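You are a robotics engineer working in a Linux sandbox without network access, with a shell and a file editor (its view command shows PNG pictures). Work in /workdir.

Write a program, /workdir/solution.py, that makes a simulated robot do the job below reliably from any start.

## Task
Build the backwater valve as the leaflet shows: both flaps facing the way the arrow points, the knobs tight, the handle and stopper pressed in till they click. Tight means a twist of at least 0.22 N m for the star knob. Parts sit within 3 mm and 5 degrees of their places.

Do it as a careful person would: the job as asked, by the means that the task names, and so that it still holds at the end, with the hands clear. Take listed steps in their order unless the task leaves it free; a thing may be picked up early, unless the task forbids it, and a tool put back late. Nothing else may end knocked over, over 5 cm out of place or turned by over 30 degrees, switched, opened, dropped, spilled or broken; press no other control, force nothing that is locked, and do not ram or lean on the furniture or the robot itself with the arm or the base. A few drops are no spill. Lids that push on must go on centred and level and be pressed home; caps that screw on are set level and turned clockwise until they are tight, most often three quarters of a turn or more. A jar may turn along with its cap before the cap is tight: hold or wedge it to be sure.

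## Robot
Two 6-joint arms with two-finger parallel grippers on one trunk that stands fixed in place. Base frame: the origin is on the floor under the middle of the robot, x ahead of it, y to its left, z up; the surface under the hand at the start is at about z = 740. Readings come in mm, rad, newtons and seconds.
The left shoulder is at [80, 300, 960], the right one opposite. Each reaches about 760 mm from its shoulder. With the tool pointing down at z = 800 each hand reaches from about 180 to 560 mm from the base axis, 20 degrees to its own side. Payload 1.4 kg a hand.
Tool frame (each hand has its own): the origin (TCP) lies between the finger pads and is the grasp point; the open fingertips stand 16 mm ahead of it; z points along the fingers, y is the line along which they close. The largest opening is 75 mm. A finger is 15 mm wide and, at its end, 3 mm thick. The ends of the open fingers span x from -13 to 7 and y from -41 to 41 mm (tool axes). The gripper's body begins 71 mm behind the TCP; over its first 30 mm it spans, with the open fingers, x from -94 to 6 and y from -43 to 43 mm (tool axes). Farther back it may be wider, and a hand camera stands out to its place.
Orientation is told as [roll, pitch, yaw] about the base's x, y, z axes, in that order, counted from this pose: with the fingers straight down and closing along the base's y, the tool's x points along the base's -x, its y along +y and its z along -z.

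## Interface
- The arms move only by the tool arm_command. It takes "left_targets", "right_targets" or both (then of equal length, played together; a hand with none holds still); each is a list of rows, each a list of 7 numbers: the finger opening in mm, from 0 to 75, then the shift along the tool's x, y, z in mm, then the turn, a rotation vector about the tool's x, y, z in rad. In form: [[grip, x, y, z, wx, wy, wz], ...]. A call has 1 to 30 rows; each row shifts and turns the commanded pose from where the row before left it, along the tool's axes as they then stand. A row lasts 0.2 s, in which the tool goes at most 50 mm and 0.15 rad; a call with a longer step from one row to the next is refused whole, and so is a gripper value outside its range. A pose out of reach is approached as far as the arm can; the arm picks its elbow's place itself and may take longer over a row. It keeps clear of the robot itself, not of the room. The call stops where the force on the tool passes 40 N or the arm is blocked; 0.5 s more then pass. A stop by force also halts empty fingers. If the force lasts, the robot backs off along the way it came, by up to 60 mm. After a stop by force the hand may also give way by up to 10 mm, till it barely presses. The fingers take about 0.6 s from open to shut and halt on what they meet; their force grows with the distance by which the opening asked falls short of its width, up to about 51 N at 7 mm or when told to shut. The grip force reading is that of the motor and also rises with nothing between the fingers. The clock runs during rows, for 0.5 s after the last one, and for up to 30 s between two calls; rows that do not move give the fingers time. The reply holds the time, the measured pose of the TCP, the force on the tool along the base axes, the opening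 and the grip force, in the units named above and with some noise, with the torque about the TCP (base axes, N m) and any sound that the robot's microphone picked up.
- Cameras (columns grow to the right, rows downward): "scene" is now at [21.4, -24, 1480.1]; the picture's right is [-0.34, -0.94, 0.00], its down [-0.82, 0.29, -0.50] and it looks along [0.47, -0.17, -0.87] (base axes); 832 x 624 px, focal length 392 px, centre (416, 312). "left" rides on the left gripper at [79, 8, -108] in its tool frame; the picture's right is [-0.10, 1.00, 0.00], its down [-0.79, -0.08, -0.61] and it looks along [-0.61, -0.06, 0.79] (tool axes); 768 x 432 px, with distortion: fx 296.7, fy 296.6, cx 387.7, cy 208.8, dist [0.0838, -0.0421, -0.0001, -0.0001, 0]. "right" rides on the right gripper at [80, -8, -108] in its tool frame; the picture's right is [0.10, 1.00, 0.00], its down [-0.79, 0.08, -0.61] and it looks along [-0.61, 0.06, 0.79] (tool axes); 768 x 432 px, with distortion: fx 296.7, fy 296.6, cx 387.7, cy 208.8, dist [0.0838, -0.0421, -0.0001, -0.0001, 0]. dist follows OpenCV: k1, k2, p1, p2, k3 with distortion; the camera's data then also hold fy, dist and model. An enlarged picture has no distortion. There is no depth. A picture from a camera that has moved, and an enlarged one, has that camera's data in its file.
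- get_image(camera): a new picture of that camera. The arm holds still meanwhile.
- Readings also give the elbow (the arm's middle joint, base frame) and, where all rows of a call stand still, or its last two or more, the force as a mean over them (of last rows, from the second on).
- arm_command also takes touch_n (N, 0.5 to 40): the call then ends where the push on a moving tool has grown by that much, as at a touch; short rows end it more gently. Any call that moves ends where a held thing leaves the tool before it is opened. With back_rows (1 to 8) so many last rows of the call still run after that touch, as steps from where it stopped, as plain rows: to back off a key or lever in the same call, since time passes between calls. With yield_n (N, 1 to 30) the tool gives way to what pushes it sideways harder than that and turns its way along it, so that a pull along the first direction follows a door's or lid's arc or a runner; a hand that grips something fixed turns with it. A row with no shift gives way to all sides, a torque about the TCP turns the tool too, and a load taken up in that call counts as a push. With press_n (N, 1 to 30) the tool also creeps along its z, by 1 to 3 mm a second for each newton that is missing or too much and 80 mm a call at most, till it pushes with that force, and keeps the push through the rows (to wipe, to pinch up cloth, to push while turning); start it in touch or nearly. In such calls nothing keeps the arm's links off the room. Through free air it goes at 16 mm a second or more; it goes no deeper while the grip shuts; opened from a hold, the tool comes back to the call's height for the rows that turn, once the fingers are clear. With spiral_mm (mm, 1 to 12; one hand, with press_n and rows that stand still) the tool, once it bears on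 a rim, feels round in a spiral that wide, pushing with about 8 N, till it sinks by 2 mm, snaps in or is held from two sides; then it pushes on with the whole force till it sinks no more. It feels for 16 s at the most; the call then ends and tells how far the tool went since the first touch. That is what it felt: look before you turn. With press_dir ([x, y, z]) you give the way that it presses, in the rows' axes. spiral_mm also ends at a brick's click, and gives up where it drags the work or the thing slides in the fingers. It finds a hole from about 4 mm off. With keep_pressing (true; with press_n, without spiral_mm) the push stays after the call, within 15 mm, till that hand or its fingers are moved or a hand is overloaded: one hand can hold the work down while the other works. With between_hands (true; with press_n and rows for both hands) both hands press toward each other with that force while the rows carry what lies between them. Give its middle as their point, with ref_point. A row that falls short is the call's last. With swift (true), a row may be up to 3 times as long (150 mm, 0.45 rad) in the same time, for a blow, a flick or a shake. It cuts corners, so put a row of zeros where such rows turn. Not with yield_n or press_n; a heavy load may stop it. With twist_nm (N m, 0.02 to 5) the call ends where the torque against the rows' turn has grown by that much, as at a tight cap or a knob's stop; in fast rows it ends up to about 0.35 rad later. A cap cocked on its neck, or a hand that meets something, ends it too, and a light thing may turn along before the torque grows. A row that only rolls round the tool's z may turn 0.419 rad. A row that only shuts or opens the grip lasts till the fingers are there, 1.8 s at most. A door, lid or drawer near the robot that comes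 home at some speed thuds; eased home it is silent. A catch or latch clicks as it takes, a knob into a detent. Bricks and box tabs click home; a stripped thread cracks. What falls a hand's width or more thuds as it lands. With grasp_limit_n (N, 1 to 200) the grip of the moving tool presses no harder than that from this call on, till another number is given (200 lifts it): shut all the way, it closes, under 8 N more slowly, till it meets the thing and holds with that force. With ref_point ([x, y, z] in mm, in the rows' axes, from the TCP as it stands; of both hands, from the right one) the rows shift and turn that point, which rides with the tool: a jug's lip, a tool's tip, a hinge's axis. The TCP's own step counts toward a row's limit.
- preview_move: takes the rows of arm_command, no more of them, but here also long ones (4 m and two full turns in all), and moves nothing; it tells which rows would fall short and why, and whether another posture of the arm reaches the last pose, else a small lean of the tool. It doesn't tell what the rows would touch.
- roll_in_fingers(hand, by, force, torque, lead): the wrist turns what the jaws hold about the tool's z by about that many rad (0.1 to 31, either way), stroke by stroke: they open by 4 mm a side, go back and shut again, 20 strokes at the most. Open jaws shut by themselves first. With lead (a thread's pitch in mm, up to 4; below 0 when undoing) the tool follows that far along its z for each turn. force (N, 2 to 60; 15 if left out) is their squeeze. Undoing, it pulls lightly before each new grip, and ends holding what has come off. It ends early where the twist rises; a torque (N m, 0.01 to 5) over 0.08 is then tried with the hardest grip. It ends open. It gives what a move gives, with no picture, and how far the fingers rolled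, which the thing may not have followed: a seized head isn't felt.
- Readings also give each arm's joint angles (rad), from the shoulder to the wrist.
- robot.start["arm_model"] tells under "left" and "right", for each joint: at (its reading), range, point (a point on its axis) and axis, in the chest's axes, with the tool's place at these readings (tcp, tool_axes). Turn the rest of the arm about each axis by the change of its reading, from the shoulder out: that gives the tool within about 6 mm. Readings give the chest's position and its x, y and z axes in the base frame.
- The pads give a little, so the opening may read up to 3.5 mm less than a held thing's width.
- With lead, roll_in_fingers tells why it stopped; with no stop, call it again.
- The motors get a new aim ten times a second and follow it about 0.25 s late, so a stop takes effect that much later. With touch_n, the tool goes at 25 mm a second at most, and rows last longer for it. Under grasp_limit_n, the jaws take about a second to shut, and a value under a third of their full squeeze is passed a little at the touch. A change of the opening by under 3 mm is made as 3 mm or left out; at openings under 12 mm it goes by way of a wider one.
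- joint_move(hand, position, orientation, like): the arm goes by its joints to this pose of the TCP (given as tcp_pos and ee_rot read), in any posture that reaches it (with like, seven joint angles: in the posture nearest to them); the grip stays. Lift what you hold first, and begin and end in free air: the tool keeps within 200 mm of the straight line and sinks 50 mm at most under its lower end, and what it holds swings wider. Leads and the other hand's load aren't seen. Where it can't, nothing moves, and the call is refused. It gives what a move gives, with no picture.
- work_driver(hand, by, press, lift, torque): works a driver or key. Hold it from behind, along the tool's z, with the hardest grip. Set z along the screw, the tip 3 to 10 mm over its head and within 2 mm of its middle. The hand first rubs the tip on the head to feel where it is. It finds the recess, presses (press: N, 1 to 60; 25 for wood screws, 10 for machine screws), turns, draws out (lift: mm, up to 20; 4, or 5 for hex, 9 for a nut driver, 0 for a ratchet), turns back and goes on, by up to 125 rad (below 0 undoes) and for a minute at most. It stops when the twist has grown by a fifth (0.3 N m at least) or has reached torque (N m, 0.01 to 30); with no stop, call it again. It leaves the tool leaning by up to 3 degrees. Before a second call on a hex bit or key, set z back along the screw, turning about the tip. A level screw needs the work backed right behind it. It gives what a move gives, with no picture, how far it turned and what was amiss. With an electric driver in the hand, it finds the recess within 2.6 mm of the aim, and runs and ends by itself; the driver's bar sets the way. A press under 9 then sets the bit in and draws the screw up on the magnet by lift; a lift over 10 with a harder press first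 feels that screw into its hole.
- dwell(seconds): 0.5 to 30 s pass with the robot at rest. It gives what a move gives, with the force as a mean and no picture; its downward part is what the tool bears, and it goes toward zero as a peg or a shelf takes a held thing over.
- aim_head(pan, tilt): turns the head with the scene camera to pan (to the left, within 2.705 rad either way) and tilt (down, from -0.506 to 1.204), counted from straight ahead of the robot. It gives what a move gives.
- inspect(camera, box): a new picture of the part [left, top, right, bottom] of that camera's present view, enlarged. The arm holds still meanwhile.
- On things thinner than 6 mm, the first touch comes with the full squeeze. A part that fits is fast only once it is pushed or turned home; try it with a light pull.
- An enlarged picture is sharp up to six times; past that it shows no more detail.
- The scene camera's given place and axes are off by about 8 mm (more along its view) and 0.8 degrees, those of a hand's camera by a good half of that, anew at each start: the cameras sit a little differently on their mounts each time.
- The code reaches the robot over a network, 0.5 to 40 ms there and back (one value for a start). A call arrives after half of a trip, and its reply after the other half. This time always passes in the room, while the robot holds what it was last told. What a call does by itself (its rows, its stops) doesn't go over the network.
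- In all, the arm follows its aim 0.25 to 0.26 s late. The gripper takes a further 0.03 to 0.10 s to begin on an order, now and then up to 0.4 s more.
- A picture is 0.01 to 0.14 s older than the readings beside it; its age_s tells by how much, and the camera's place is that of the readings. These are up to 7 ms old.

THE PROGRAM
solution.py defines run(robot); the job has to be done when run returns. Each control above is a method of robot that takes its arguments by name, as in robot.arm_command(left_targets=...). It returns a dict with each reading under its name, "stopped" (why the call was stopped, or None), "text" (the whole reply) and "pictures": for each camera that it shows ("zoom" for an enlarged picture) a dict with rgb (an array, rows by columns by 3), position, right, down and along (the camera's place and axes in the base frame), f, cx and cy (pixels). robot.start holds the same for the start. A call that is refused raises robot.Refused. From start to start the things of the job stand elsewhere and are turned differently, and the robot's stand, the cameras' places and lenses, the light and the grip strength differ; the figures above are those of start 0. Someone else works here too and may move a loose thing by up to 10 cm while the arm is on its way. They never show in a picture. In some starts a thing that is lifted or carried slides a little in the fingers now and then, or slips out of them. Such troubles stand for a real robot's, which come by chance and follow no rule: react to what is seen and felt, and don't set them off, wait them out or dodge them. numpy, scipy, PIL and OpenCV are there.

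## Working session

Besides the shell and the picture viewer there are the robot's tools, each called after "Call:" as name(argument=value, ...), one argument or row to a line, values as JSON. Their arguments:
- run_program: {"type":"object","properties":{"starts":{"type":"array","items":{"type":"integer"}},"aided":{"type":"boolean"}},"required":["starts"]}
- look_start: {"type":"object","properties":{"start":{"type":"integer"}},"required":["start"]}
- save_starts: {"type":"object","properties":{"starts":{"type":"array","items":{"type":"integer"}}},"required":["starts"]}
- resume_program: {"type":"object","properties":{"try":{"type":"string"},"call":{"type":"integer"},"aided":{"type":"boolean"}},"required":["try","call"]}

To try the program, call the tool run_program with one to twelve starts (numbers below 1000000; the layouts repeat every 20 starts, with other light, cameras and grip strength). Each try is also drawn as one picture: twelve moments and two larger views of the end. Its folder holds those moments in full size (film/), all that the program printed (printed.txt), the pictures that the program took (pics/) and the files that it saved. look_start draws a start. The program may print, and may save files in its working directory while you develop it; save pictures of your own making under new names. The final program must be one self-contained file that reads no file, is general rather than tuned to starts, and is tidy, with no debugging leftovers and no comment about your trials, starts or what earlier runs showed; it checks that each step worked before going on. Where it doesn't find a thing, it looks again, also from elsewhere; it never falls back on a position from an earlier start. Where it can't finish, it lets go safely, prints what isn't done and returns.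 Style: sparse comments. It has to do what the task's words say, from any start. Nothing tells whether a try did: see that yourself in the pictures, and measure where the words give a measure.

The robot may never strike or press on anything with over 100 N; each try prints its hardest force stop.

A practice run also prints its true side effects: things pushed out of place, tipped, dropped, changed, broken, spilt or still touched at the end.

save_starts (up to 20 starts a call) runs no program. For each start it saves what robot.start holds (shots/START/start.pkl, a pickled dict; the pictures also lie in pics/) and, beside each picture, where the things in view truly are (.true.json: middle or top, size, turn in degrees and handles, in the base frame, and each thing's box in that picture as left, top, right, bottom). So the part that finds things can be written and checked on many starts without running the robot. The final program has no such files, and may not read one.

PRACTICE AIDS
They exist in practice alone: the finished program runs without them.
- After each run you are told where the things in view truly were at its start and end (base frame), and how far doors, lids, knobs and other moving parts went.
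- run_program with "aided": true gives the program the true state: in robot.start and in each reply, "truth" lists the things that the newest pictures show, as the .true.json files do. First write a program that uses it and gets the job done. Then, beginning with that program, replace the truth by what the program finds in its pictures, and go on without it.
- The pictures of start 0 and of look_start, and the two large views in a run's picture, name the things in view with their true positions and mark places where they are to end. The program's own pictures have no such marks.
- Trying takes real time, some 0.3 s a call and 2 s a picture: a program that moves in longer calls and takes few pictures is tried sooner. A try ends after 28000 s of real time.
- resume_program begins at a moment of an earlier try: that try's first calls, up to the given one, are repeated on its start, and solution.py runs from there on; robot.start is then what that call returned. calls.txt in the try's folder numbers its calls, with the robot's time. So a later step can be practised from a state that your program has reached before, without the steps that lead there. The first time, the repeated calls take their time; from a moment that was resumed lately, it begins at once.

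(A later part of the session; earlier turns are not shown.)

```bash
cd /workdir && cat src/parts.py src/hand.py
```

```text
# ---------------------------------------------------------------- the parts

TABLE, FLANGE = 740.0, 890.0
STUDS = [(-97.0, 77.0), (97.0, 77.0), (-97.0, -77.0), (97.0, -77.0)]
STUD_TOP, FLOOR, SLOTS = 20.0, -132.0, (-45.0, 25.0)
TEST, LOCK, BOSS_TOP, BAR = -64.0, 58.0, 20.0, -3.0
FIFTH, LOBE_AT, LOBE = 2 * math.pi / 5, 14.15, 5.5
ALONG_X = pose(R=ry(math.pi / 2))


def frame_boxes(shape, inner, outer, z0, z1):
    (a, b), (c, d) = inner, outer
    for box in ((-c, c, b, d), (-c, c, -d, -b), (-c, -a, -d, d), (a, c, -d, d)):
        shape.box(*box, z0, z1, False)
    return shape


def flow_marks():
    """What tells the body's ends apart: the arrow on each side and the slots."""
    s = Shape()
    arrow = ((-40, -92), (-40, -105), (12, -105), (12, -115), (43, -98.5), (12, -82), (12, -92))
    for side in (-1, 1):
        s.path([(x, side * 68.2, z) for x, z in arrow], closed=True)
        for slot, x in itertools.product(SLOTS, (-8.2, -3.3, 3.3, 8.2)):
            s.path([(slot + x, side * 55, FLOOR), (slot + x, side * 55, -20)])
    return frame_boxes(frame_boxes(s, (80, 63), (112, 92), -7.5, 0), (80, 63), (85, 68), -140, -1)


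def body_shape():
    """Origin in the middle of the flange's top, x along the flow."""
    s = frame_boxes(frame_boxes(Shape(), (80, 63), (112, 92), -7.5, 0), (80, 63), (85, 68), -140, -1)
    rim = rectangle(-111.85, 111.85, -91.85, 91.85)
    s.loop(rim, 0).loop(rim, -7.4).loop(rectangle(-80, 80, -63, 63), 0)
    s.box(-149, 149, -79, 79, -150, -140, False).loop(rectangle(-149, 149, -79, 79), -149.5)
    for x, y in STUDS:
        s.drum(x, y, 3.9, 0, 18.5, rings=()).ring(x, y, 3, 19.6)
    for x, y in rectangle(-85.2, 85.2, -68, 68):
        s.path([(x, y, -140), (x, y, -8)])
    return s.drum(76, 0, 55, 85, 165, ALONG_X, (1,)).drum(76, 0, 64, -165, -85, ALONG_X, (), False)


def lid_shape():
    s = Shape().box(-111.8, 111.8, -91.8, 91.8, 0.3, 8).box(BAR - 6.6, BAR + 6.6, -43.8, 43.8, 8, 35)
    for x, y in STUDS:
        s.ring(x, y, 4.75, 8)
    s.drum(TEST, 0, 17.7, 8, BOSS_TOP - 0.4).ring(TEST, 0, 12.1, BOSS_TOP - 0.4)
    return s.drum(LOCK, 0, 11.6, 8, BOSS_TOP - 0.4).ring(LOCK, 0, 5.7, BOSS_TOP - 0.4)


def lid_marks():
    """What tells the lid's ends apart."""
    s = lid_shape()
    s.lines = [(a, b) for a, b in s.lines if a[2] > 19 and b[2] > 19 and a[2] < 21]
    return s


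def gasket_shape():
    s = frame_boxes(Shape(), (82, 64), (110, 90), 0, 3)
    for z in (0, 3):
        s.loop(rectangle(-110, 110, -90, 90), z).loop(rectangle(-82, 82, -64, 64), z)
    for x, y in STUDS:
        s.ring(x, y, 4.55, 3)
    return s


def gate_shape():
    """Origin in the middle of the lower edge, x to the flap's side."""
    plate = [(0, -59.2), (0, 59.2), (-3, 62.2), (-116.7, 62.2), (-116.7, -62.2), (-3, -62.2)]
    s = Shape().loop(plate, -3, ALONG_X).loop(plate, 3, ALONG_X).solid(plate, -3, 3, ALONG_X).ring(-56, 0, 44, -3, ALONG_X)
    s.box(-6.3, 6.3, -21.7, 21.7, 111.4, 130.3).box(3, 11.5, -15.8, 15.8, 99.6, 108.9, False)
    s.loop(rectangle(-108.9, -99.6, -15.8, 15.8), 11.5, ALONG_X)
    return s.drum(-58, 0, 48.5, 3, 6.6, ALONG_X, (1,), False).drum(-58, 0, 19.8, 6.6, 9.6, ALONG_X, (1,), False)


def gate_marks():
    """What tells a gate's faces apart."""
    s = gate_shape()
    s.lines = [(a, b) for a, b in s.lines if max(abs(a[1]), abs(b[1])) < 55 and max(a[2], b[2]) < 110]
    return s


def knob_shape():
    """A lobe lies along x."""
    a = np.arange(60) * math.pi / 30
    star = (16.8 + 2.45 * np.cos(5 * a))[:, None] * np.c_[np.cos(a), np.sin(a)]
    s = Shape().loop(star * 1.005, 25.1).loop(star * 0.99, 12.35).drum(0, 0, 8.85, 0, 12.35, rings=(0,))
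    for k in range(5):
        s.solid(np.r_[[(0, 0)], star[np.arange(-6, 7, 2) + 12 * k] * 0.98], 12.5, 24.9)
        s.drum(LOBE_AT, 0, LOBE, 13.4, 24.1, pose(R=rz(k * FIFTH)), ())
    return s


def handle_shape():
    """Origin at the end of the shaft, the bar along x."""
    return Shape().drum(0, 0, 5.4, 0, 31, rings=(0,)).drum(0, 0, 11, 31, 39).box(-26.7, 26.7, -7.4, 7.4, 40.2, 56.7)


def stopper_shape():
    s = Shape().drum(0, 0, 11.9, 0, 11.5, rings=(0,)).drum(0, 0, 17.5, 11.5, 14.1)
    return s.drum(0, 0, 12.9, 14.1, 30.5, rings=(1,)).ring(0, 0, 11.4, 32)


def rack_shape():
    s = Shape().box(-60, 60, -70, 70, 0, 10)
    for x, dx, y in itertools.product((-35, 35), (-9, 9), (-61.5, 61.5)):
        s.box(x + dx - 5, x + dx + 5, y - 8.5, y + 8.5, 10, 45, False)
    return s


def leaflet_shape():
    board = [(-210, -96, 0), (210, -96, 0), (210, 38, 265), (-210, 38, 265)]
    return Shape().path(board, closed=True).hull(board + [(-210, 97, 0), (210, 97, 0)])


BODY, LID, GASKET, GATE, KNOB = body_shape(), lid_shape(), gasket_shape(), gate_shape(), knob_shape()
HANDLE, STOPPER, RACK, LEAFLET = handle_shape(), stopper_shape(), rack_shape(), leaflet_shape()
BLOCK = Shape().box(-35, 35, -35, 35, 0, 34).ring(0, 0, 7, 34)
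REST = Shape().box(-65, -55, -88, 88, 0, 16, False).box(55, 65, -88, 88, 0, 16, False).box(-55, 55, -10, 10, 0, 16, False)

# A rest is a way of lying on the bench, with the turn after which it looks the same; marks tell like ends apart.
Sort = collections.namedtuple("Sort", "shape colour area support rests marks", defaults=[None])


def rest(shape, period, R=np.eye(3), level=TABLE):
    middle, lowest = R @ sum(shape.bounds) / 2, (np.concatenate(shape.corners) @ R[2]).min()
    return pose((-middle[0], -middle[1], level - lowest), R), rad(period)


def tipped(shape, *tilts):
    return [rest(shape, 360, ry(-rad(tilt))) for tilt in tilts]


GATE_SORT = Sort(GATE, "other", 14000, 0.5, [rest(GATE, 360, ry(rad(2)), TABLE + 10)] + tipped(GATE, 88, -93), gate_marks())
KNOB_SORT = Sort(KNOB, "dark", 1100, 0.58, [rest(KNOB, 72), rest(KNOB, 72, rx(math.pi))] + tipped(KNOB, 59, 90))
BODY_SORT = Sort(BODY, "orange", 60000, 0.55, [(pose((0, 0, FLANGE)), 2 * math.pi)], flow_marks())
GATES, KNOBS = ["steel gate", "black gate"], [f"knob {k + 1}" for k in range(4)]
SORTS = {
    "leaflet": Sort(LEAFLET, "white", 90000, 0.45, [rest(LEAFLET, 140)]),
    "lid": Sort(LID, "orange", 36000, 0.55, [rest(LID, 360)], lid_marks()),
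    "gasket": Sort(GASKET, "dark", 17000, 0.55, [rest(GASKET, 180, level=TABLE + 16), rest(GASKET, 180)]),
    **dict.fromkeys(GATES, GATE_SORT),
    **dict.fromkeys(KNOBS, KNOB_SORT),
    "handle": Sort(HANDLE, "red", 1200, 0.52, [rest(HANDLE, 360, rx(rad(98))), rest(HANDLE, 180), rest(HANDLE, 180, rx(math.pi))]),
    "stopper": Sort(STOPPER, "yellow", 1000, 0.55, [rest(STOPPER, 0), rest(STOPPER, 0, rx(math.pi))] + tipped(STOPPER, 64, 106)),
    "block": Sort(BLOCK, "other", 500, 0.62, [rest(BLOCK, 90)]),
}


# ---------------------------------------------------------------- the hands

FINGER_LEVELS = [(16, -5, 2.8), (13, -9, 3.2), (-17, -30, 6.3), (-34, -41, 13.2), (-46, -50, 19), (-52, -60, 25), (-62, -92, 27)]
OPEN = 75.0
TIPS = vec(0, 0, 12)
CAMERA_SIDE = {"left": 8.0, "right": -8.0}


@functools.lru_cache(None)
def hand_shape(hand, opening):
    """In tool axes; with no hand named, without the camera."""
    s = Shape()
    for side in (-1, 1):
        for levels in (FINGER_LEVELS[:3], FINGER_LEVELS[2:5], FINGER_LEVELS[4:]):
            s.hull([(x, side * (opening / 2 + y), z) for z, back, thick in levels for x in (back, 6.5) for y in (0, thick)])
    wide = max(opening / 2 + 27, 45)
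    s.box(-94, 10, -wide, wide, -80, -60, False).box(-95, 12, -44.5, 44.5, -101, -80, False)
    s.solid(circle(-44, 0, 32, 12), -205, -100)
    if hand:
        y = CAMERA_SIDE[hand]
        s.hull([(x, y + d, z + e) for x, z in ((-15, -135), (88, -121)) for d in (-7, 7) for e in (-7, 7)])
        s.hull(list(itertools.product((-13, 13), repeat=3)), pose((89, y, -120), ry(-0.657)))
    z = np.arange(16.0, -18, -3)
    back, thick = (np.interp(-z, [-level[0] for level in FINGER_LEVELS], [level[k] for level in FINGER_LEVELS]) for k in (1, 2))
    rim = np.r_[np.c_[back, thick, z], np.c_[0 * z + 6.5, thick, z], [(x, 2.8, 16) for x in (-2, 1, 4)]]
    s.cloud = np.concatenate([s.cloud] + [(rim * (1, k, 1) + (0, opening / 2, 0)) * (1, side, 1) for k in (0, 1) for side in (-1, 1)])
    return s


def finger_outline():
    """The open fingers' edges as the hand's own camera sees them."""
    s, half = Shape(), OPEN / 2
    for side in (-1, 1):
        inner = [(4.2, 15.5), (-7.5, 14), (-12.8, 8), (-19.5, 0), (-25.2, -10), (-31.8, -20), (-40.6, -34)]
        outer = [(3.9, 3.1, 15), (5.4, 3.3, 8), (5.9, 4.4, 0), (5.9, 6.1, -10), (7.9, 6.2, -17), (7.9, 10, -26), (7.9, 14.9, -38)]
        s.path([(x, side * half, z) for x, z in inner]).path([(x, side * (half + y), z) for x, y, z in outer])
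        for _ in range(8):
            s.path([(4.2, side * (half + 0.6), 16), (4.2, side * (half + 2), 16)])
    s.corners.append(np.reshape(s.lines, (-1, 3)))
    return s


def link_balls(joints):
    """Balls (centre, radius) that cover the elbow, the forearm, the wrist and its motor."""
    _, elbow, forearm, pitch, wrist, motor = joints
    return np.c_[np.r_[np.linspace(forearm, pitch, 8), [elbow, (pitch + wrist) / 2, wrist, motor]], [42] * 7 + [44, 52, 36, 33, 41]]


def link_shape(joints):
    s = Shape()
    for a, b, r in zip(joints, joints[1:], (58, 55, 48, 45, 44)):
        s.hull([p + r * unit(vec(*d)) for p in (a, b) for d in itertools.product((-1, 0, 1), repeat=3) if sum(map(abs, d)) in (1, 3)])
    return s
```

```bash
cd /workdir && cat src/arm.py
```

```text
# ---------------------------------------------------------------- arms and cameras

HANDS = ("left", "right")
STAND = Shape().box(-300, 164, -430, 430, 0, 925, False).box(-120, 90, -90, 90, 900, 1560, False)
SHELF = Shape().box(-60, 153, -403, 403, 890, 915, False)
# Expected sizes of an arm's errors: joint offsets, sag, play, and where it stands from the work.
ERROR_SIZES = np.r_[[0.03] * 5, 0.06, 1e-6, 0.001, 0.002, 0.004, 0.006, 0.006, 1e-6, 0.004, 0.004, 0.004, 0.004, 0.015,
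                    15, 15, 1.5, 0.003, 0.003, 0.015]
SHARPEST = 4.0  # pixels per mm worth having
LEVERS = vec(600, 600, 450, 300, 230, 170)
SPRINGS = vec(250, 250, 250, 15, 15, 15) * 1000  # N mm per rad
BACK_OFF = 60.0


class Trouble(Exception):
    """A step that did not work."""


class Thing:
    def __init__(self, name, shape, T):
        self.name, self.shape, self.T = name, shape, T
        self.view, self.home, self.missed = None, None, []

    def corners(self):
        return apply(self.T, np.concatenate(self.shape.corners))

    def middle(self):
        return apply(self.T, sum(self.shape.bounds) / 2)


class Camera:
    def __init__(self, cell, name):
        self.cell, self.name = cell, name
        self.wide = cell.robot.start["pictures"][name]

    def sight(self, T=None):
        """An empty view from where the camera is, or from T."""
        view = copy.copy(self.blank)
        view.T, view.blocks = self.pose() if T is None else T, self.cell.blocks(self.name)
        return view

    def blank(self):
        return View(self.wide)

    def look(self, points=None, margin=0.0):
        """A new picture: the whole, or the part that holds the points and a margin (mm) round them."""
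        box = None if points is None else self.box(np.atleast_2d(points), margin)
        if box is None:
            picture = self.cell.call("get_image", camera=self.name)["pictures"][self.name]
        else:
            picture = self.cell.call("inspect", camera=self.name, box=box)["pictures"]["zoom"]
        view = View(picture, self.pose())
        view.blocks = self.cell.blocks(self.name)
        return view

    def box(self, points, margin):
        view = self.sight()
        depth = apply(inv(view.T), points)[:, 2:]
        if depth.min() < 30:
            return None
        uv, pad = view.project(points), margin * view.f / depth
        low, high = np.clip((uv - pad).min(0), 0, view.size), np.clip((uv + pad).max(0), 0, view.size)
        share = max(((high - low) / view.size).max(), 1 / 6, view.f / depth.mean() / SHARPEST)
        if share > 0.85:
            return None
        size = np.round(view.size * share)
        corner = np.round(np.clip((low + high - size) / 2, 0, view.size - size))
        return [int(v) for v in (*corner, *(corner + size))]


class Head(Camera):
    def __init__(self, cell):
        super().__init__(cell, "scene")
        self.given, self.fix = camera_pose(self.wide), np.eye(4)
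        self.home = self.angles = tuple(cell.robot.start["head pan, tilt"])

    def pose(self):
        return self.given @ self.fix

    def turn(self, pan, tilt):
        if (pan, tilt) != self.angles:
            self.cell.call("aim_head", pan=float(pan), tilt=float(tilt))
            self.angles = (pan, tilt)
            self.given = camera_pose(self.cell.call("get_image", camera="scene")["pictures"]["scene"])


class Arm(Camera):
    """Poses are true ones, unless they are called read or aim: those are as the motors tell them."""

    def __init__(self, cell, hand):
        super().__init__(cell, hand)
        self.kin = Kinematics(cell.robot.start, hand)
        self.take(cell.robot.start)
        self.aim, self.grip = self.read, OPEN
        self.errors, self.sightings = np.zeros(len(ERROR_SIZES)), []
        self.mount = self.mount_prior = inv(self.read) @ camera_pose(self.wide)
        self.mount_sizes = vec(4, 4, 4, 0.007, 0.007, 0.007)
        self.held, self.hold, self.grasp, self.taken, self.local = None, None, np.eye(4), np.eye(4), np.eye(4)
        self.sure = None
        self.rest = self.folded(1.2)

    def folded(self, outward, forward=0.0):
        """A posture that keeps the hand high over all that may stand on the bench."""
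        return vec(-outward * self.kin.sign, forward - 0.3, 1.7 - forward, 1.2, 0, 0)

    def take(self, reply):
        h = self.name
        if h + "_tcp_pos" in reply:
            self.read = pose(reply[h + "_tcp_pos"], Rotation.from_euler("xyz", reply[h + "_ee_rot"]).as_matrix() @ DOWN_POSE)
            self.q = self.kin.solve(self.read)[0]
            self.opening = float(reply[h + "_opening"])
            self.force, self.torque = vec(*reply[h + "_contact_force"]), vec(*reply[h + "_ft_torque"])

    # ---- what the joints' errors do

    def bend(self, q, e):
        load = self.kin.load(q)
        return e[:6] + e[6:12] * load + e[12:18] * np.tanh(load / 0.1)

    def footing(self, e):
        """Where the arm stands, with the correction that holds near its present posture."""
        return self.local @ twisted(np.eye(4), e[18:24], self.kin.base)

    def place(self, q=None, errors=None):
        q, e = self.q if q is None else q, self.errors if errors is None else errors
        return self.footing(e) @ self.kin.forward(q + self.bend(q, e))

    def pose(self):
        return self.place() @ self.mount

    def joints_for(self, T):
        """The motors' angles for a tool pose, and their margin from the limits."""
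        true, margin = self.kin.solve(inv(self.footing(self.errors)) @ T)
        if margin < -0.4:
            return true, margin
        q = true - self.bend(true - self.errors[:6], self.errors)
        return q, min(self.kin.margin(q), margin + 0.05 if true[2] > FORE_BEND else margin)

    def margins(self, T):
        """The same margin, roughly, for many poses."""
        q, margin = self.kin.solve(inv(self.footing(self.errors)) @ T)
        motors = self.kin.margin(q - self.bend(vec(0, 0.7, 1.1, 0.6, 0, 0), self.errors))
        return np.where(q[..., 2] > FORE_BEND, np.minimum(motors, margin + 0.05), margin)

    def aim_for(self, T, force=None, at=None):
        """With a force: the aim at which the springy joints push so at a point, while the tool is held at T."""
        q = self.joints_for(T)[0]
        if force is not None:
            q = q + self.kin.levers(q, apply(inv(T), at)) @ force / SPRINGS
        return self.kin.forward(np.clip(q, self.kin.low + 0.005, self.kin.high - 0.005))

    def learn(self, T, fit):
        """Takes in how a thing known to be at T was seen from here; the fit turns about the tool."""
        slop = np.diag(vec(0.7, 0.7, 0.7, 0.002, 0.002, 0.002) ** 2)
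        weight = np.linalg.cholesky(np.linalg.inv(2 * fit.spread() + slop)).T
        self.sightings.append((self.q, T @ inv(fit.T) @ self.pose(), weight))
        sizes = np.r_[ERROR_SIZES, self.mount_sizes]

        def misfit(x):
            out, mount = [x / sizes], twisted(self.mount_prior, x[-6:], TIPS)
            for q, camera, weight in self.sightings:
                tool = self.place(q, x)
                r = weight @ twist_between(camera, tool @ mount, tool[:3, 3])
                out.append(r / (1 + r @ r / 25) ** 0.25)
            return np.concatenate(out)

        x, steps = np.r_[self.errors, twist_between(self.mount_prior, self.mount, TIPS)], np.diag(sizes / 100)
        for _ in range(3):
            r = misfit(x)
            x = x - steps @ np.linalg.lstsq(np.array([misfit(x + d) - r for d in steps]).T, r, rcond=None)[0]
        self.errors, self.mount = x[:-6], twisted(self.mount_prior, x[-6:], TIPS)

    # ---- room

    def shape(self, opening=None, camera=True):
        opening = self.opening if opening is None else opening
        return hand_shape(self.name if camera else None, 2 * round(opening / 2))

    def links(self, q):
        """The shoulder, the elbow, the forearm's two ends, the wrist, and the motor that stands out there."""
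        q = q + self.errors[:6]
        shoulder, elbow, pitch, wrist = self.kin.chain(q)[0] + self.errors[18:21]
        inward = [(rz(q[0]) @ ry(q[1:k].sum()))[:, 0] for k in (3, 4)]
        return np.array([shoulder, elbow, elbow - 60 * inward[0], pitch, wrist, wrist - 58 * inward[1]])

    def bodies(self, q=None, opening=None):
        q = self.q if q is None else q
        return [(self.shape(opening), self.place(q)), (link_shape(self.links(q)), np.eye(4))]

    def blocks(self, q):
        hand, links = self.bodies(q)
        return {self.name: (*hand, 2.5 if self.sightings else 12.0), self.name + " arm": (*links, 5.0)}

    def room(self, q, obstacles, opening=None, load=None):
        """How far the arm, its hand and a load (points in tool axes) stay from the obstacles and the table."""
        hand, balls = self.shape(opening).cloud, link_balls(self.links(q))
        points = np.r_[apply(self.place(q), hand if load is None else np.r_[hand, load]), balls[:, :3]]
        radius = np.r_[np.zeros(len(points) - len(balls)), balls[:, 3]]
        return min([(points[:, 2] - radius).min() - TABLE] +
                   [shape.clearance(apply(inv(T), points), radius) for shape, T in obstacles])

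    def room_at(self, T, obstacles, opening=None, load=None):
        q, margin = self.joints_for(T)
        return self.room(q, obstacles, opening, load) if margin > -0.015 else -100.0

    def way_out(self, T, obstacles, opening=None):
        """The direction in which the open hand is best drawn back from this pose, and the room it has there."""
        ways = [unit(up * UP - T[:3, 2]) for up in (1, 0, 9)]
        ways += [unit(way + 0.45 * rz(a)[:, 0]) for way in ways[::2] for a in np.arange(8) * math.pi / 4]
        best = (ways[0], -math.inf)
        for way in ways:
            room = math.inf
            for by, more in ((BACK_OFF, -4), (30, 0), (12, 1)):
                room = min(room, self.room_at(shifted(T, by * way), obstacles, opening) + more) if room > best[1] else room
            best = max(best, (way, room), key=lambda option: option[1])
            if best[1] > 4.5:
                break
        return best

    def route(self, goal, want, slope):
        """Corners of a path in joint angles whose room grows by slope from both ends to want."""
        obstacles, rng = self.cell.obstacles(self), self.cell.rng
        load = apply(self.grasp, self.held.shape.cloud) if self.held else None
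        ends = [(q, self.room(q, obstacles, None, load) - 1.5) for q in (self.q, goal)]

        def length(a, b):
            return np.linalg.norm((b - a) * LEVERS, axis=-1)

        def advance(a, b):
            """How far, as a share, the way from a to b is free."""
            done, good, total = 0.0, 0.0, length(a, b) + 1e-6
            while good < 1:
                q = a + (b - a) * min(1.0, done / total)
                spare = self.room(q, obstacles, None, load) - min(want, *(r + slope * length(q, e) for e, r in ends))
                if spare < 0:
                    break
                good, done = min(1.0, done / total), done + spare + 10
            return good

        def shortened(path):
            for _ in range(25 * (len(path) > 2)):
                i, j = sorted(rng.choice(len(path) - 1, 2, replace=False))
                a, b = (path[k] + (path[k + 1] - path[k]) * rng.choice([s, rng.random()]) for k, s in ((i, 0), (j, 1)))
                new = path[:i + 1] + [a, b] + path[j + 1:]
                new = [q for q, after in zip(new, new[1:]) if length(q, after) > 1e-6] + [goal]
                if sum(map(length, new, new[1:])) + 60 * len(new) < sum(map(length, path, path[1:])) + 60 * len(path) and advance(a, b) == 1:
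                    path = new
                if len(path) < 3:
                    break
            return path

        if advance(self.q, goal) == 1:
            return [self.q, goal]
        trees = ([[self.q]], [[goal]])
        for k in range(800):
            tree, other = trees[k % 2], trees[1 - k % 2]
            branch = tree[int(rng.random() ** 0.7 * len(tree))]
            step = (rng.normal(size=6) + vec(0, -0.6, 0, 0, 0, 0)) * rng.uniform(0.08, 0.4)
            step = np.clip(branch[-1] + step, self.kin.low + 0.06, self.kin.high - 0.06) - branch[-1]
            share = advance(branch[-1], branch[-1] + step)
            if share > 0.3:
                tree.append(branch + [branch[-1] + step * share])
                meet = min(other, key=lambda b: length(b[-1], tree[-1][-1]))
                if advance(tree[-1][-1], meet[-1]) == 1:
                    path = tree[-1] + meet[::-1]
                    return shortened(path[::-1] if k % 2 else path)

    # ---- moving

    def send(self, aims, grips=None, **options):
        """Returns why the move was cut short, if it was."""
        rows, last = [], self.aim
        for aim, grip in zip(aims, grips or [self.grip] * len(aims)):
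            d, a = gap(last, aim)
            n = int(max(d / 48, a / 0.147)) + 1
            rows, last = rows + [(grip, blend(last, aim, k / n)) for k in range(1, n + 1)], aim
        for k in range(0, len(rows), 30):
            grips, part = zip(*rows[k:k + 30])
            steps = [inv(a) @ b for a, b in zip((self.aim, *part), part)]
            targets = [[float(v) for v in (grip, *D[:3, 3], *rotvec(D))] for grip, D in zip(grips, steps)]
            reply = self.cell.call("arm_command", **{self.name + "_targets": targets}, **options)
            self.aim = self.read if reply["stopped"] or "out of reach" in reply["text"] else part[-1]
            if reply["stopped"]:
                return reply["stopped"]

    def travel(self, goal, want=25.0):
        """To a tool pose or to joint angles, round what is in the way."""
        self.local, self.sure = np.eye(4), None
        if goal.ndim == 2:
            goal, margin = self.joints_for(goal)
            if margin < -0.03:
                raise Trouble(f"out of the {self.name} arm's reach")
        path = self.route(goal, want, 0.2) or self.route(goal, want / 2, 0.05)
        if not path:
            raise Trouble(f"no clear way for the {self.name} arm")
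        self.aim, aims = self.read, []
        stride, swing = (28, 0.085) if self.held else (44, 0.13)
        for a, b in zip(path, path[1:]):
            n = 1
            while True:
                poses = [self.kin.forward(a + (b - a) * s * s * (3 - 2 * s)) for s in np.linspace(0, 1, n + 1)]
                over = max(max(d / stride, t / swing) for d, t in map(gap, poses, poses[1:]))
                if over <= 1:
                    break
                n = max(n + 1, int(n * over))
            aims += poses[1:]
        stop = self.send(aims + aims[-1:])
        if stop:
            raise Trouble(f"the {self.name} arm was stopped on its way: {stop}")

    def glide(self, T, speed=80.0, **options):
        """In a straight line, at this speed (mm/s)."""
        start, goal = self.aim, self.aim_for(T)
        (d, a), way = gap(start, goal), goal[:3, 3] - start[:3, 3]
        n = math.ceil(max(d / (0.2 * speed), a / min(0.12, 0.0012 * speed), 0.5))
        stop = self.send([blend(start, goal, k / n) for k in range(1, n + 1)] + [goal], **options)
        if stop and "on the row's line" in stop:
            self.aim = blend(start, goal, np.clip((self.read - start)[:3, 3] @ way / (d * d + 1e-6), 0, 1))
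        return stop

    def settle(self, T, within, points=(TIPS, (0, 0, -30)), tries=4, most=25.0):
        """Takes out what the soft joints leave of a move, as it shows at these points (tool axes); returns what is left."""
        goal = self.aim_for(T)
        for k in range(tries + 1):
            off = np.linalg.norm((apply(self.read, points) - apply(goal, points)) * (1, 1, 0.5), axis=1).max()
            if off < within or off > most or k == tries or np.linalg.norm(self.force) > 12:
                self.aim = blend(goal, self.read, 0.5)
                return off
            self.aim = blend(goal, self.read, 0.7 if k else 1.0)
            if self.send([goal, goal]):
                return math.inf

    def fingers(self, opening):
        self.grip = float(np.clip(opening, 0, OPEN))
        self.send([self.aim] * 2)

    def retire(self):
        if np.abs(self.q - self.rest).max() > 0.1:
            self.travel(self.rest)


class Cell:
    """The robot and what is known of the things round it."""

    def __init__(self, robot):
        self.robot, self.things, self.heard, self.rng = robot, {}, "", np.random.default_rng(0)
        self.arms = [Arm(self, hand) for hand in HANDS]
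        self.head = Head(self)

    def call(self, tool, **arguments):
        try:
            reply = getattr(self.robot, tool)(**arguments)
        except self.robot.Refused as why:
            raise Trouble(f"the robot refused a call: {why}")
        self.heard += " ".join(line for line in reply["text"].splitlines() if "heard" in line)
        for arm in self.arms:
            arm.take(reply)
        for arm in self.arms:
            if arm.held and arm.opening < arm.hold.width - 4.5:
                lost, arm.held = self.things.pop(arm.held.name), None
                raise Trouble(f"the {lost.name} slipped out of the fingers")
            if arm.held:
                arm.held.T = arm.place() @ arm.grasp
        return reply

    def other(self, arm):
        return self.arms[arm is self.arms[0]]

    def obstacles(self, arm=None, without=()):
        """With an arm: what it has to keep clear of now. Without: what stands on the bench."""
        skip = [*without, *([arm.held] if arm else [a.held for a in self.arms])]
        found = [(STAND, np.eye(4))] + [(t.shape, t.T) for t in self.things.values() if t not in skip]
        return found + (self.other(arm).bodies() if arm else [])

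    def blocks(self, camera):
        found = {"shelf": (SHELF, np.eye(4), 5.0), **{t.name: (t.shape, t.T, 0.5) for t in self.things.values()}}
        for arm in self.arms:
            found.update({arm.name: (arm.shape(camera=False), arm.place(), 1.5)} if arm.name == camera else arm.blocks(arm.q))
        return found
```

```bash
cd /workdir && cat src/sur.py
```

```text
# ---------------------------------------------------------------- finding things

NEEDED = [name for name in SORTS if name not in ("leaflet", "block")]


def padded(view, mm):
    """The view with what stands in its way made larger."""
    view = copy.copy(view)
    view.blocks = {name: (shape, T, grow + mm) for name, (shape, T, grow) in view.blocks.items()}
    return view


def right_way_round(sort, fit, view):
    """The fit, or the same turned end for end, whichever shows the sort's marks better."""
    if sort.marks is None:
        return fit
    axis = UP if tilt_of(fit.T) < 0.1 and sort is GATE_SORT else fit.T[:3, 2]
    fits = [fit_edges(sort.shape, turned(fit.T, rot(a * axis), fit.T[:3, 3]), [view], AT_REST, 5, spacing=3) for a in (0, math.pi)]
    return max(fits, key=lambda f: f.support + fit_edges(sort.marks, f.T, [view], [0.5] * 3 + [0.003] * 3, 3, spacing=3).support)


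def brightness(shape, T, view):
    W = apply(T, shape.cloud)
    u, v = view.project(W[view.sees(W)]).astype(int).T
    return np.median(view.rgb[v, u].max(1)) if len(u) else 64


def coloured(sort, T, view, share):
    return sort.colour == "other" or view.share(sort.shape, T, sort.colour)[1] > share


class Bench(Cell):
    def __init__(self, robot):
        super().__init__(robot)
        self.body = self.top = self.unseen = None

    def missing(self, names=SORTS):
        return [name for name in names if name not in self.things]

    def margin(self, P):
        """How far points lie inside the bench's edge."""
        if self.top is None:
            return np.full(np.shape(P)[:-1], np.inf)
        T, half = self.top
        return (half - np.abs(apply(inv(T), P)[..., :2])).min(-1)

    def guesses(self, sort, view):
        """Fits of the sort to the patches of its colour that nothing known explains, the best first."""
        seen = view.whole(padded(view, 3).floor(TABLE)[1])
        level, size = apply(sort.rests[0][0], sum(sort.shape.bounds) / 2)[2], np.ptp(sort.shape.bounds, axis=0).max() / 2
        fits = []
        for pixels in patches(view.colour(sort.colour) & seen & view.whole(self.margin(view.floor(level)[0]) > 15)):
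            W = view.on_plane(pixels, level)
            centre, extent = (W.min(0) + W.max(0)) / 2, np.ptp(W, axis=0).max() / 2
            if 0.15 < len(pixels) / view.pixels(centre, 1.0) ** 2 / sort.area < 6 and np.linalg.norm(centre[:2]) < 1300:
                fits += sweep(sort.shape, sort.rests, view, seen, centre, min(abs(extent - size) + 0.5 * size + 5, 220), 4)[:1]
        return sorted((fit for fit in fits if fit.support > 0.3), key=lambda fit: -fit.support)

    def confirm(self, name, sort, camera, guess):
        """Takes a close look at a guess; returns the thing if it is there."""
        thing = Thing(name, sort.shape, guess.T)
        view = camera.look(thing.corners(), 25)
        fits = sweep(sort.shape, sort.rests, view, view.whole(view.floor(TABLE)[1]), thing.middle(), 10)
        fits.append(fit_edges(sort.shape, guess.T, [view], AT_REST, 12, thing.middle(), spacing=3))
        fit = right_way_round(sort, max(fits, key=lambda f: f.support), view)
        thing.T, thing.view, points = fit.T, view, apply(fit.T, sort.shape.cloud)
        clash = any(t.shape.clearance(apply(inv(t.T), points)) < -3 for t in self.things.values() if t.shape not in (RACK, REST))
        if fit.support > sort.support and fit.count > 40 and view.sees(points).mean() > 0.3 and coloured(sort, fit.T, view, 0.5) and not clash:
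            return thing

    def review(self, view, names):
        """Forgets the things that should show in this view and don't."""
        for thing in [self.things[name] for name in names if name in self.things]:
            rest = view.without(thing.name)
            if padded(rest, 3).share(thing.shape, thing.T, "other")[0] > 0.6:
                fit = find_edges(thing.shape, thing.T, [rest], [4, 4, 1, 0.005, 0.005, 0.04], spacing=3)
                if fit.support < 0.4 or not coloured(SORTS[thing.name], fit.T, rest, 0.45):
                    del self.things[thing.name]

    def scan(self, camera, doubted=()):
        """Looks for whatever is missing with this camera, from where it is."""
        view, barren = camera.look(), []
        self.review(view, doubted)
        new_gate = self.missing(GATES)
        for name in self.missing():
            view.blocks, sort = self.blocks(camera.name), SORTS[name]
            for guess in [] if any(sort is s for s in barren) else self.guesses(sort, view)[:3]:
                thing = self.confirm(name, sort, camera, guess)
                if thing:
                    self.things[name] = thing
                    break
            else:
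                barren.append(sort)
        if new_gate and all(name in self.things and self.things[name].view for name in GATES):
            self.tell_gates_apart()
        self.add_stands()
        view.blocks = self.blocks(camera.name)
        self.unseen = self.unseen[~padded(view, 12).sees(self.unseen) | ~view.inside(view.project(self.unseen), 20)]
        for thing in self.things.values():
            self.unseen = self.unseen[thing.shape.distance(apply(inv(thing.T), self.unseen)) > 15]

    def tell_gates_apart(self):
        """Judges each gate again, with the other known to stand in the way; the lighter one is the steel one."""
        gates, found = [self.things[name] for name in GATES], []
        for gate, other in (gates, gates[::-1]):
            view = gate.view.without(*GATES)
            view.blocks[other.name] = (GATE, other.T, 0.5)
            T = right_way_round(GATE_SORT, Fit(gate.T), view).T
            found.append((brightness(GATE, T, view), T, gate.view))
        for gate, (_, T, view) in zip(gates, sorted(found, key=lambda f: -f[0])):
            gate.T, gate.view = T, view

    def add_stands(self):
        """The rack and the gasket's rest are known by what stands in them."""
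        def stands(name, level):
            return name in self.things and abs(self.things[name].T[2, 3] - TABLE - level) < 5 and tilt_of(self.things[name].T) < 0.1

        gates = [self.things[name] for name in GATES if stands(name, 10)]
        if len(gates) == 2:
            self.things["rack"] = Thing("rack", RACK, pose((*(gates[0].T + gates[1].T)[:2, 3] / 2, TABLE), rz(yaw_of(gates[0].T))))
        if stands("gasket", 16):
            self.things["rest"] = Thing("rest", REST, shifted(self.things["gasket"].T, -16 * UP))

    def forget_views(self):
        T, half = self.top
        cells = apply(T, [(x, y, 12) for x, y in itertools.product(*(np.arange(25 - h, h - 20, 25) for h in half))])
        self.unseen = cells[np.min([np.linalg.norm((cells - arm.kin.base)[:, :2], axis=1) for arm in self.arms], 0) < 780]

    def uncover(self):
        """Swings an arm, high up, out of the head's way to what it has not seen; tells whether that was worth it."""
        def gain(arm, q):
            view = self.head.sight()
            view.blocks.update(arm.blocks(q))
            return padded(view, 12).sees(self.unseen).sum()

        options = [(arm, arm.folded(outward, forward)) for arm in self.arms for outward in (-0.1, 0.4, 0.9, 1.4, 1.9) for forward in (0, 0.7)]
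        arm, q = max(options, key=lambda option: gain(*option))
        if gain(arm, q) < 8:
            return False
        arm.travel(q, 50)
        self.scan(self.head)
        return True

    def peer(self):
        """Looks with a hand's camera where no camera has seen the bench yet; tells whether there was such a view."""
        options = []
        for target in self.rng.permutation(self.unseen)[:10]:
            for arm in (arm for arm in self.arms if not arm.held):
                for q in itertools.islice(self.viewpoints(arm, target, (260, 420), (0.6, 1), self.obstacles(arm), 55, 600), 4):
                    view = arm.sight(arm.place(q) @ arm.mount)
                    view.blocks[arm.name] = (arm.shape(camera=False), arm.place(q), 1.5)
                    near = np.linalg.norm(self.unseen - view.T[:3, 3], axis=1) < 520
                    options.append(((padded(view, 12).sees(self.unseen) & view.inside(view.project(self.unseen), 30) & near).sum(), arm, q))
        gain, arm, q = max(options, key=lambda option: option[0], default=(0, None, None))
        if gain:
            arm.travel(q, 50)
            self.scan(arm)
        return gain > 0

    def search(self, names, by_hand=True):
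        for look, tries in ((self.uncover, 3), (self.peer, 8 * by_hand)):
            for _ in range(tries):
                if not self.missing(names) or not look():
                    break
        self.park()

    def park(self):
        for arm in self.arms:
            arm.retire()

    def free_places(self, thing):
        """Poses in which the thing may be laid down on the bench, within reach."""
        (T, half), obstacles, found = self.top, self.obstacles(without=[thing]), []
        for u in self.rng.uniform(-1, 1, (4000 * (thing.shape not in (GATE, GASKET)), 3)):
            P = pose(apply(T, (*(u[:2] * half), -TABLE)), rz(math.pi * u[2])) @ SORTS[thing.name].rests[0][0]
            if min(math.dist(P[:2, 3], arm.kin.base[:2]) for arm in self.arms) < 620 and len(found) < 500:
                points = apply(P, thing.shape.cloud)
                if self.margin(points).min() > 25 and all(shape.clearance(apply(inv(O), points)) > 18 for shape, O in obstacles):
                    found.append(P)
        return found

    # ---- the first looks

    def stow(self):
        for arm in self.arms:
            T = arm.place()
            tilt = rot(0.3 * np.cross(unit((T[:3, 3] - arm.kin.base) * (1, 1, 0)), UP))
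            arm.glide(shifted(turned(T, tilt, T[:3, 3]), 130 * UP), 120)
            arm.travel(arm.folded(-arm.q[0] * arm.kin.sign))
            arm.retire()

    def find_body(self):
        """Finds the bolted body, and corrects the head's camera so that the body is level at its height."""
        pan, tilt = self.head.home
        for outward, (more_pan, more_tilt) in itertools.product((1.2, 1.9, 0.2), ((0, 0), (0.6, -0.1), (-0.6, -0.1))):
            for arm in self.arms:
                if abs(arm.q[0] - arm.folded(outward)[0]) > 0.1:
                    arm.travel(arm.folded(outward))
            self.head.turn(pan + more_pan, tilt + more_tilt)
            wide = self.head.look()
            for guess in self.guesses(BODY_SORT, wide)[:2]:
                view = self.head.look(apply(guess.T, np.concatenate(BODY.corners)), 25)
                fit = right_way_round(BODY_SORT, find_edges(BODY, guess.T, [view], [8, 8, 10, 0.015, 0.015, 0.03]), view)
                fit = fit_edges(BODY, fit.T, [view], [30, 30, 30, 0.03, 0.03, 0.1], 8, spacing=3)
                if fit.support > BODY_SORT.support and fit.count > 200:
                    level = turned(np.eye(4), rot(np.cross(fit.T[:3, 2], UP)), view.T[:3, 3])
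                    level[2, 3] += FLANGE - (level @ fit.T)[2, 3]
                    self.head.fix, wide.T = inv(self.head.given) @ level @ view.T, level @ wide.T
                    self.body = self.things["body"] = Thing("body", BODY, pose((level @ fit.T)[:3, 3], rz(yaw_of(level @ fit.T))))
                    return self.measure_bench(wide)
        raise Trouble("the valve body was not found")

    def measure_bench(self, view):
        pieces = [view.on_plane(pixels, TABLE)[:, :2] for pixels in patches(view.colour("wood") & view.whole(view.floor(TABLE)[1]), 7)]
        pieces = [P for P in pieces if len(P) > 300 and np.linalg.norm(P - self.body.T[:2, 3], axis=1).min() < 520]
        if not pieces:
            raise Trouble("the bench was not made out")
        middle, size, turn = cv2.minAreaRect(np.concatenate(pieces).astype(np.float32))
        self.top = pose((*middle, TABLE), rz(rad(turn))), vec(*size) / 2

    def survey(self):
        self.stow()
        self.find_body()
        self.forget_views()
        self.scan(self.head)
        self.search(SORTS, by_hand=False)
        for arm in self.arms:
            self.calibrate(arm)
            arm.retire()
        self.search(SORTS)
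        if self.missing(NEEDED):
            raise Trouble("not found: " + ", ".join(self.missing(NEEDED)))

    # ---- getting the arms right

    def viewpoints(self, arm, target, distances, slopes, obstacles, room=55.0, tries=4000):
        """Postures from which the hand's camera looks down on the target, at these distances (mm) and slopes."""
        heading = math.atan2(*(target - arm.kin.base)[1::-1])
        for u in self.rng.uniform(-1, 1, (tries, 6)):
            R = tool_axes(heading + 1.7 * u[0], 0.45 + 0.9 * u[1], u[2])
            ray = unit(arm.mount[:3, :3] @ vec(0.45 * u[3], -0.34 + 0.12 * u[4], 1))
            if slopes[0] < -(R @ ray)[2] < slopes[1]:
                q, margin = arm.joints_for(pose(target - R @ (arm.mount[:3, 3] + ray * np.interp(u[5], (-1, 1), distances)), R))
                if margin > 0.12 and arm.room(q, obstacles) > room:
                    yield q

    def near_views(self, arm, target, nearest, slope, obstacles, room, count):
        """So many viewpoints: from close by, and from farther off if there are too few of those."""
        found = []
        for k in range(3):
            distances = (nearest + 150 * k, nearest + 150 * (k + 1))
            found += itertools.islice(self.viewpoints(arm, target, distances, (slope * 0.75 ** k, 1), obstacles, room), count - len(found))
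            if len(found) > count / 2:
                break
        return found

    def body_views(self, arm, count):
        """Postures, as different as can be, from which the hand's camera sees the body."""
        found = self.near_views(arm, apply(self.body.T, (0, 0, -30)), 265, 0.45, self.obstacles(arm), 55, 80)
        chosen = [min(found, key=lambda q: abs(q[4]) + abs(q[5]))] if found else []
        while len(chosen) < min(count, len(found)):
            chosen.append(max(found, key=lambda q: min(np.linalg.norm((q - c) * vec(1, 1.5, 1.5, 1, 1, 0.6)) for c in chosen)))
        tour = chosen[:1]
        for _ in chosen[1:]:
            tour.append(min((q for q in chosen if not any(q is t for t in tour)), key=lambda q: np.abs(q - tour[-1]).max()))
        return tour

    def sight_body(self, arm, view, doubt):
        """Corrects the arm's errors by how the body shows in its view."""
        view, T = view.without("body"), self.body.T
        loose = doubt * vec(1, 1, 1, 0.004, 0.004, 0.004)
        fit = find_edges(BODY, T, [view], loose, arm.place()[:3, 3], 5)
        if fit.support > 0.4 and fit.count > 100:
            fit = fit_edges(BODY, fit.T, [view], 3 * loose, 5, arm.place()[:3, 3], spacing=4)
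            arm.learn(T, fit)

    def sight_fingers(self, arm, view):
        """Corrects the camera's place on the hand by how the open fingers show; tells whether they did."""
        view = view.without(*view.blocks)
        view.T = arm.mount
        fit = find_edges(finger_outline(), np.eye(4), [view], [4, 4, 4, 0.002, 0.002, 0.002], spacing=3)
        if fit.support > 0.7:
            arm.mount = arm.mount_prior = shifted(arm.mount, TIPS - apply(fit.T, TIPS))
            arm.mount_sizes[:3] = 0.5
        return fit.support > 0.7

    def calibrate(self, arm):
        fingers = False
        for q in self.body_views(arm, 8):
            arm.travel(q, 50)
            fingers = fingers or self.sight_fingers(arm, arm.look(apply(arm.place(), finger_outline().corners[0]), 6))
            known = len(arm.sightings)
            view = arm.look(self.body.corners(), 40 if known < 2 else 10)
            self.sight_body(arm, view, 12 if known < 1 else 7 if known < 3 else 4)
        if len(arm.sightings) < 4:
            raise Trouble(f"the {arm.name} hand's camera does not make out the body")
```

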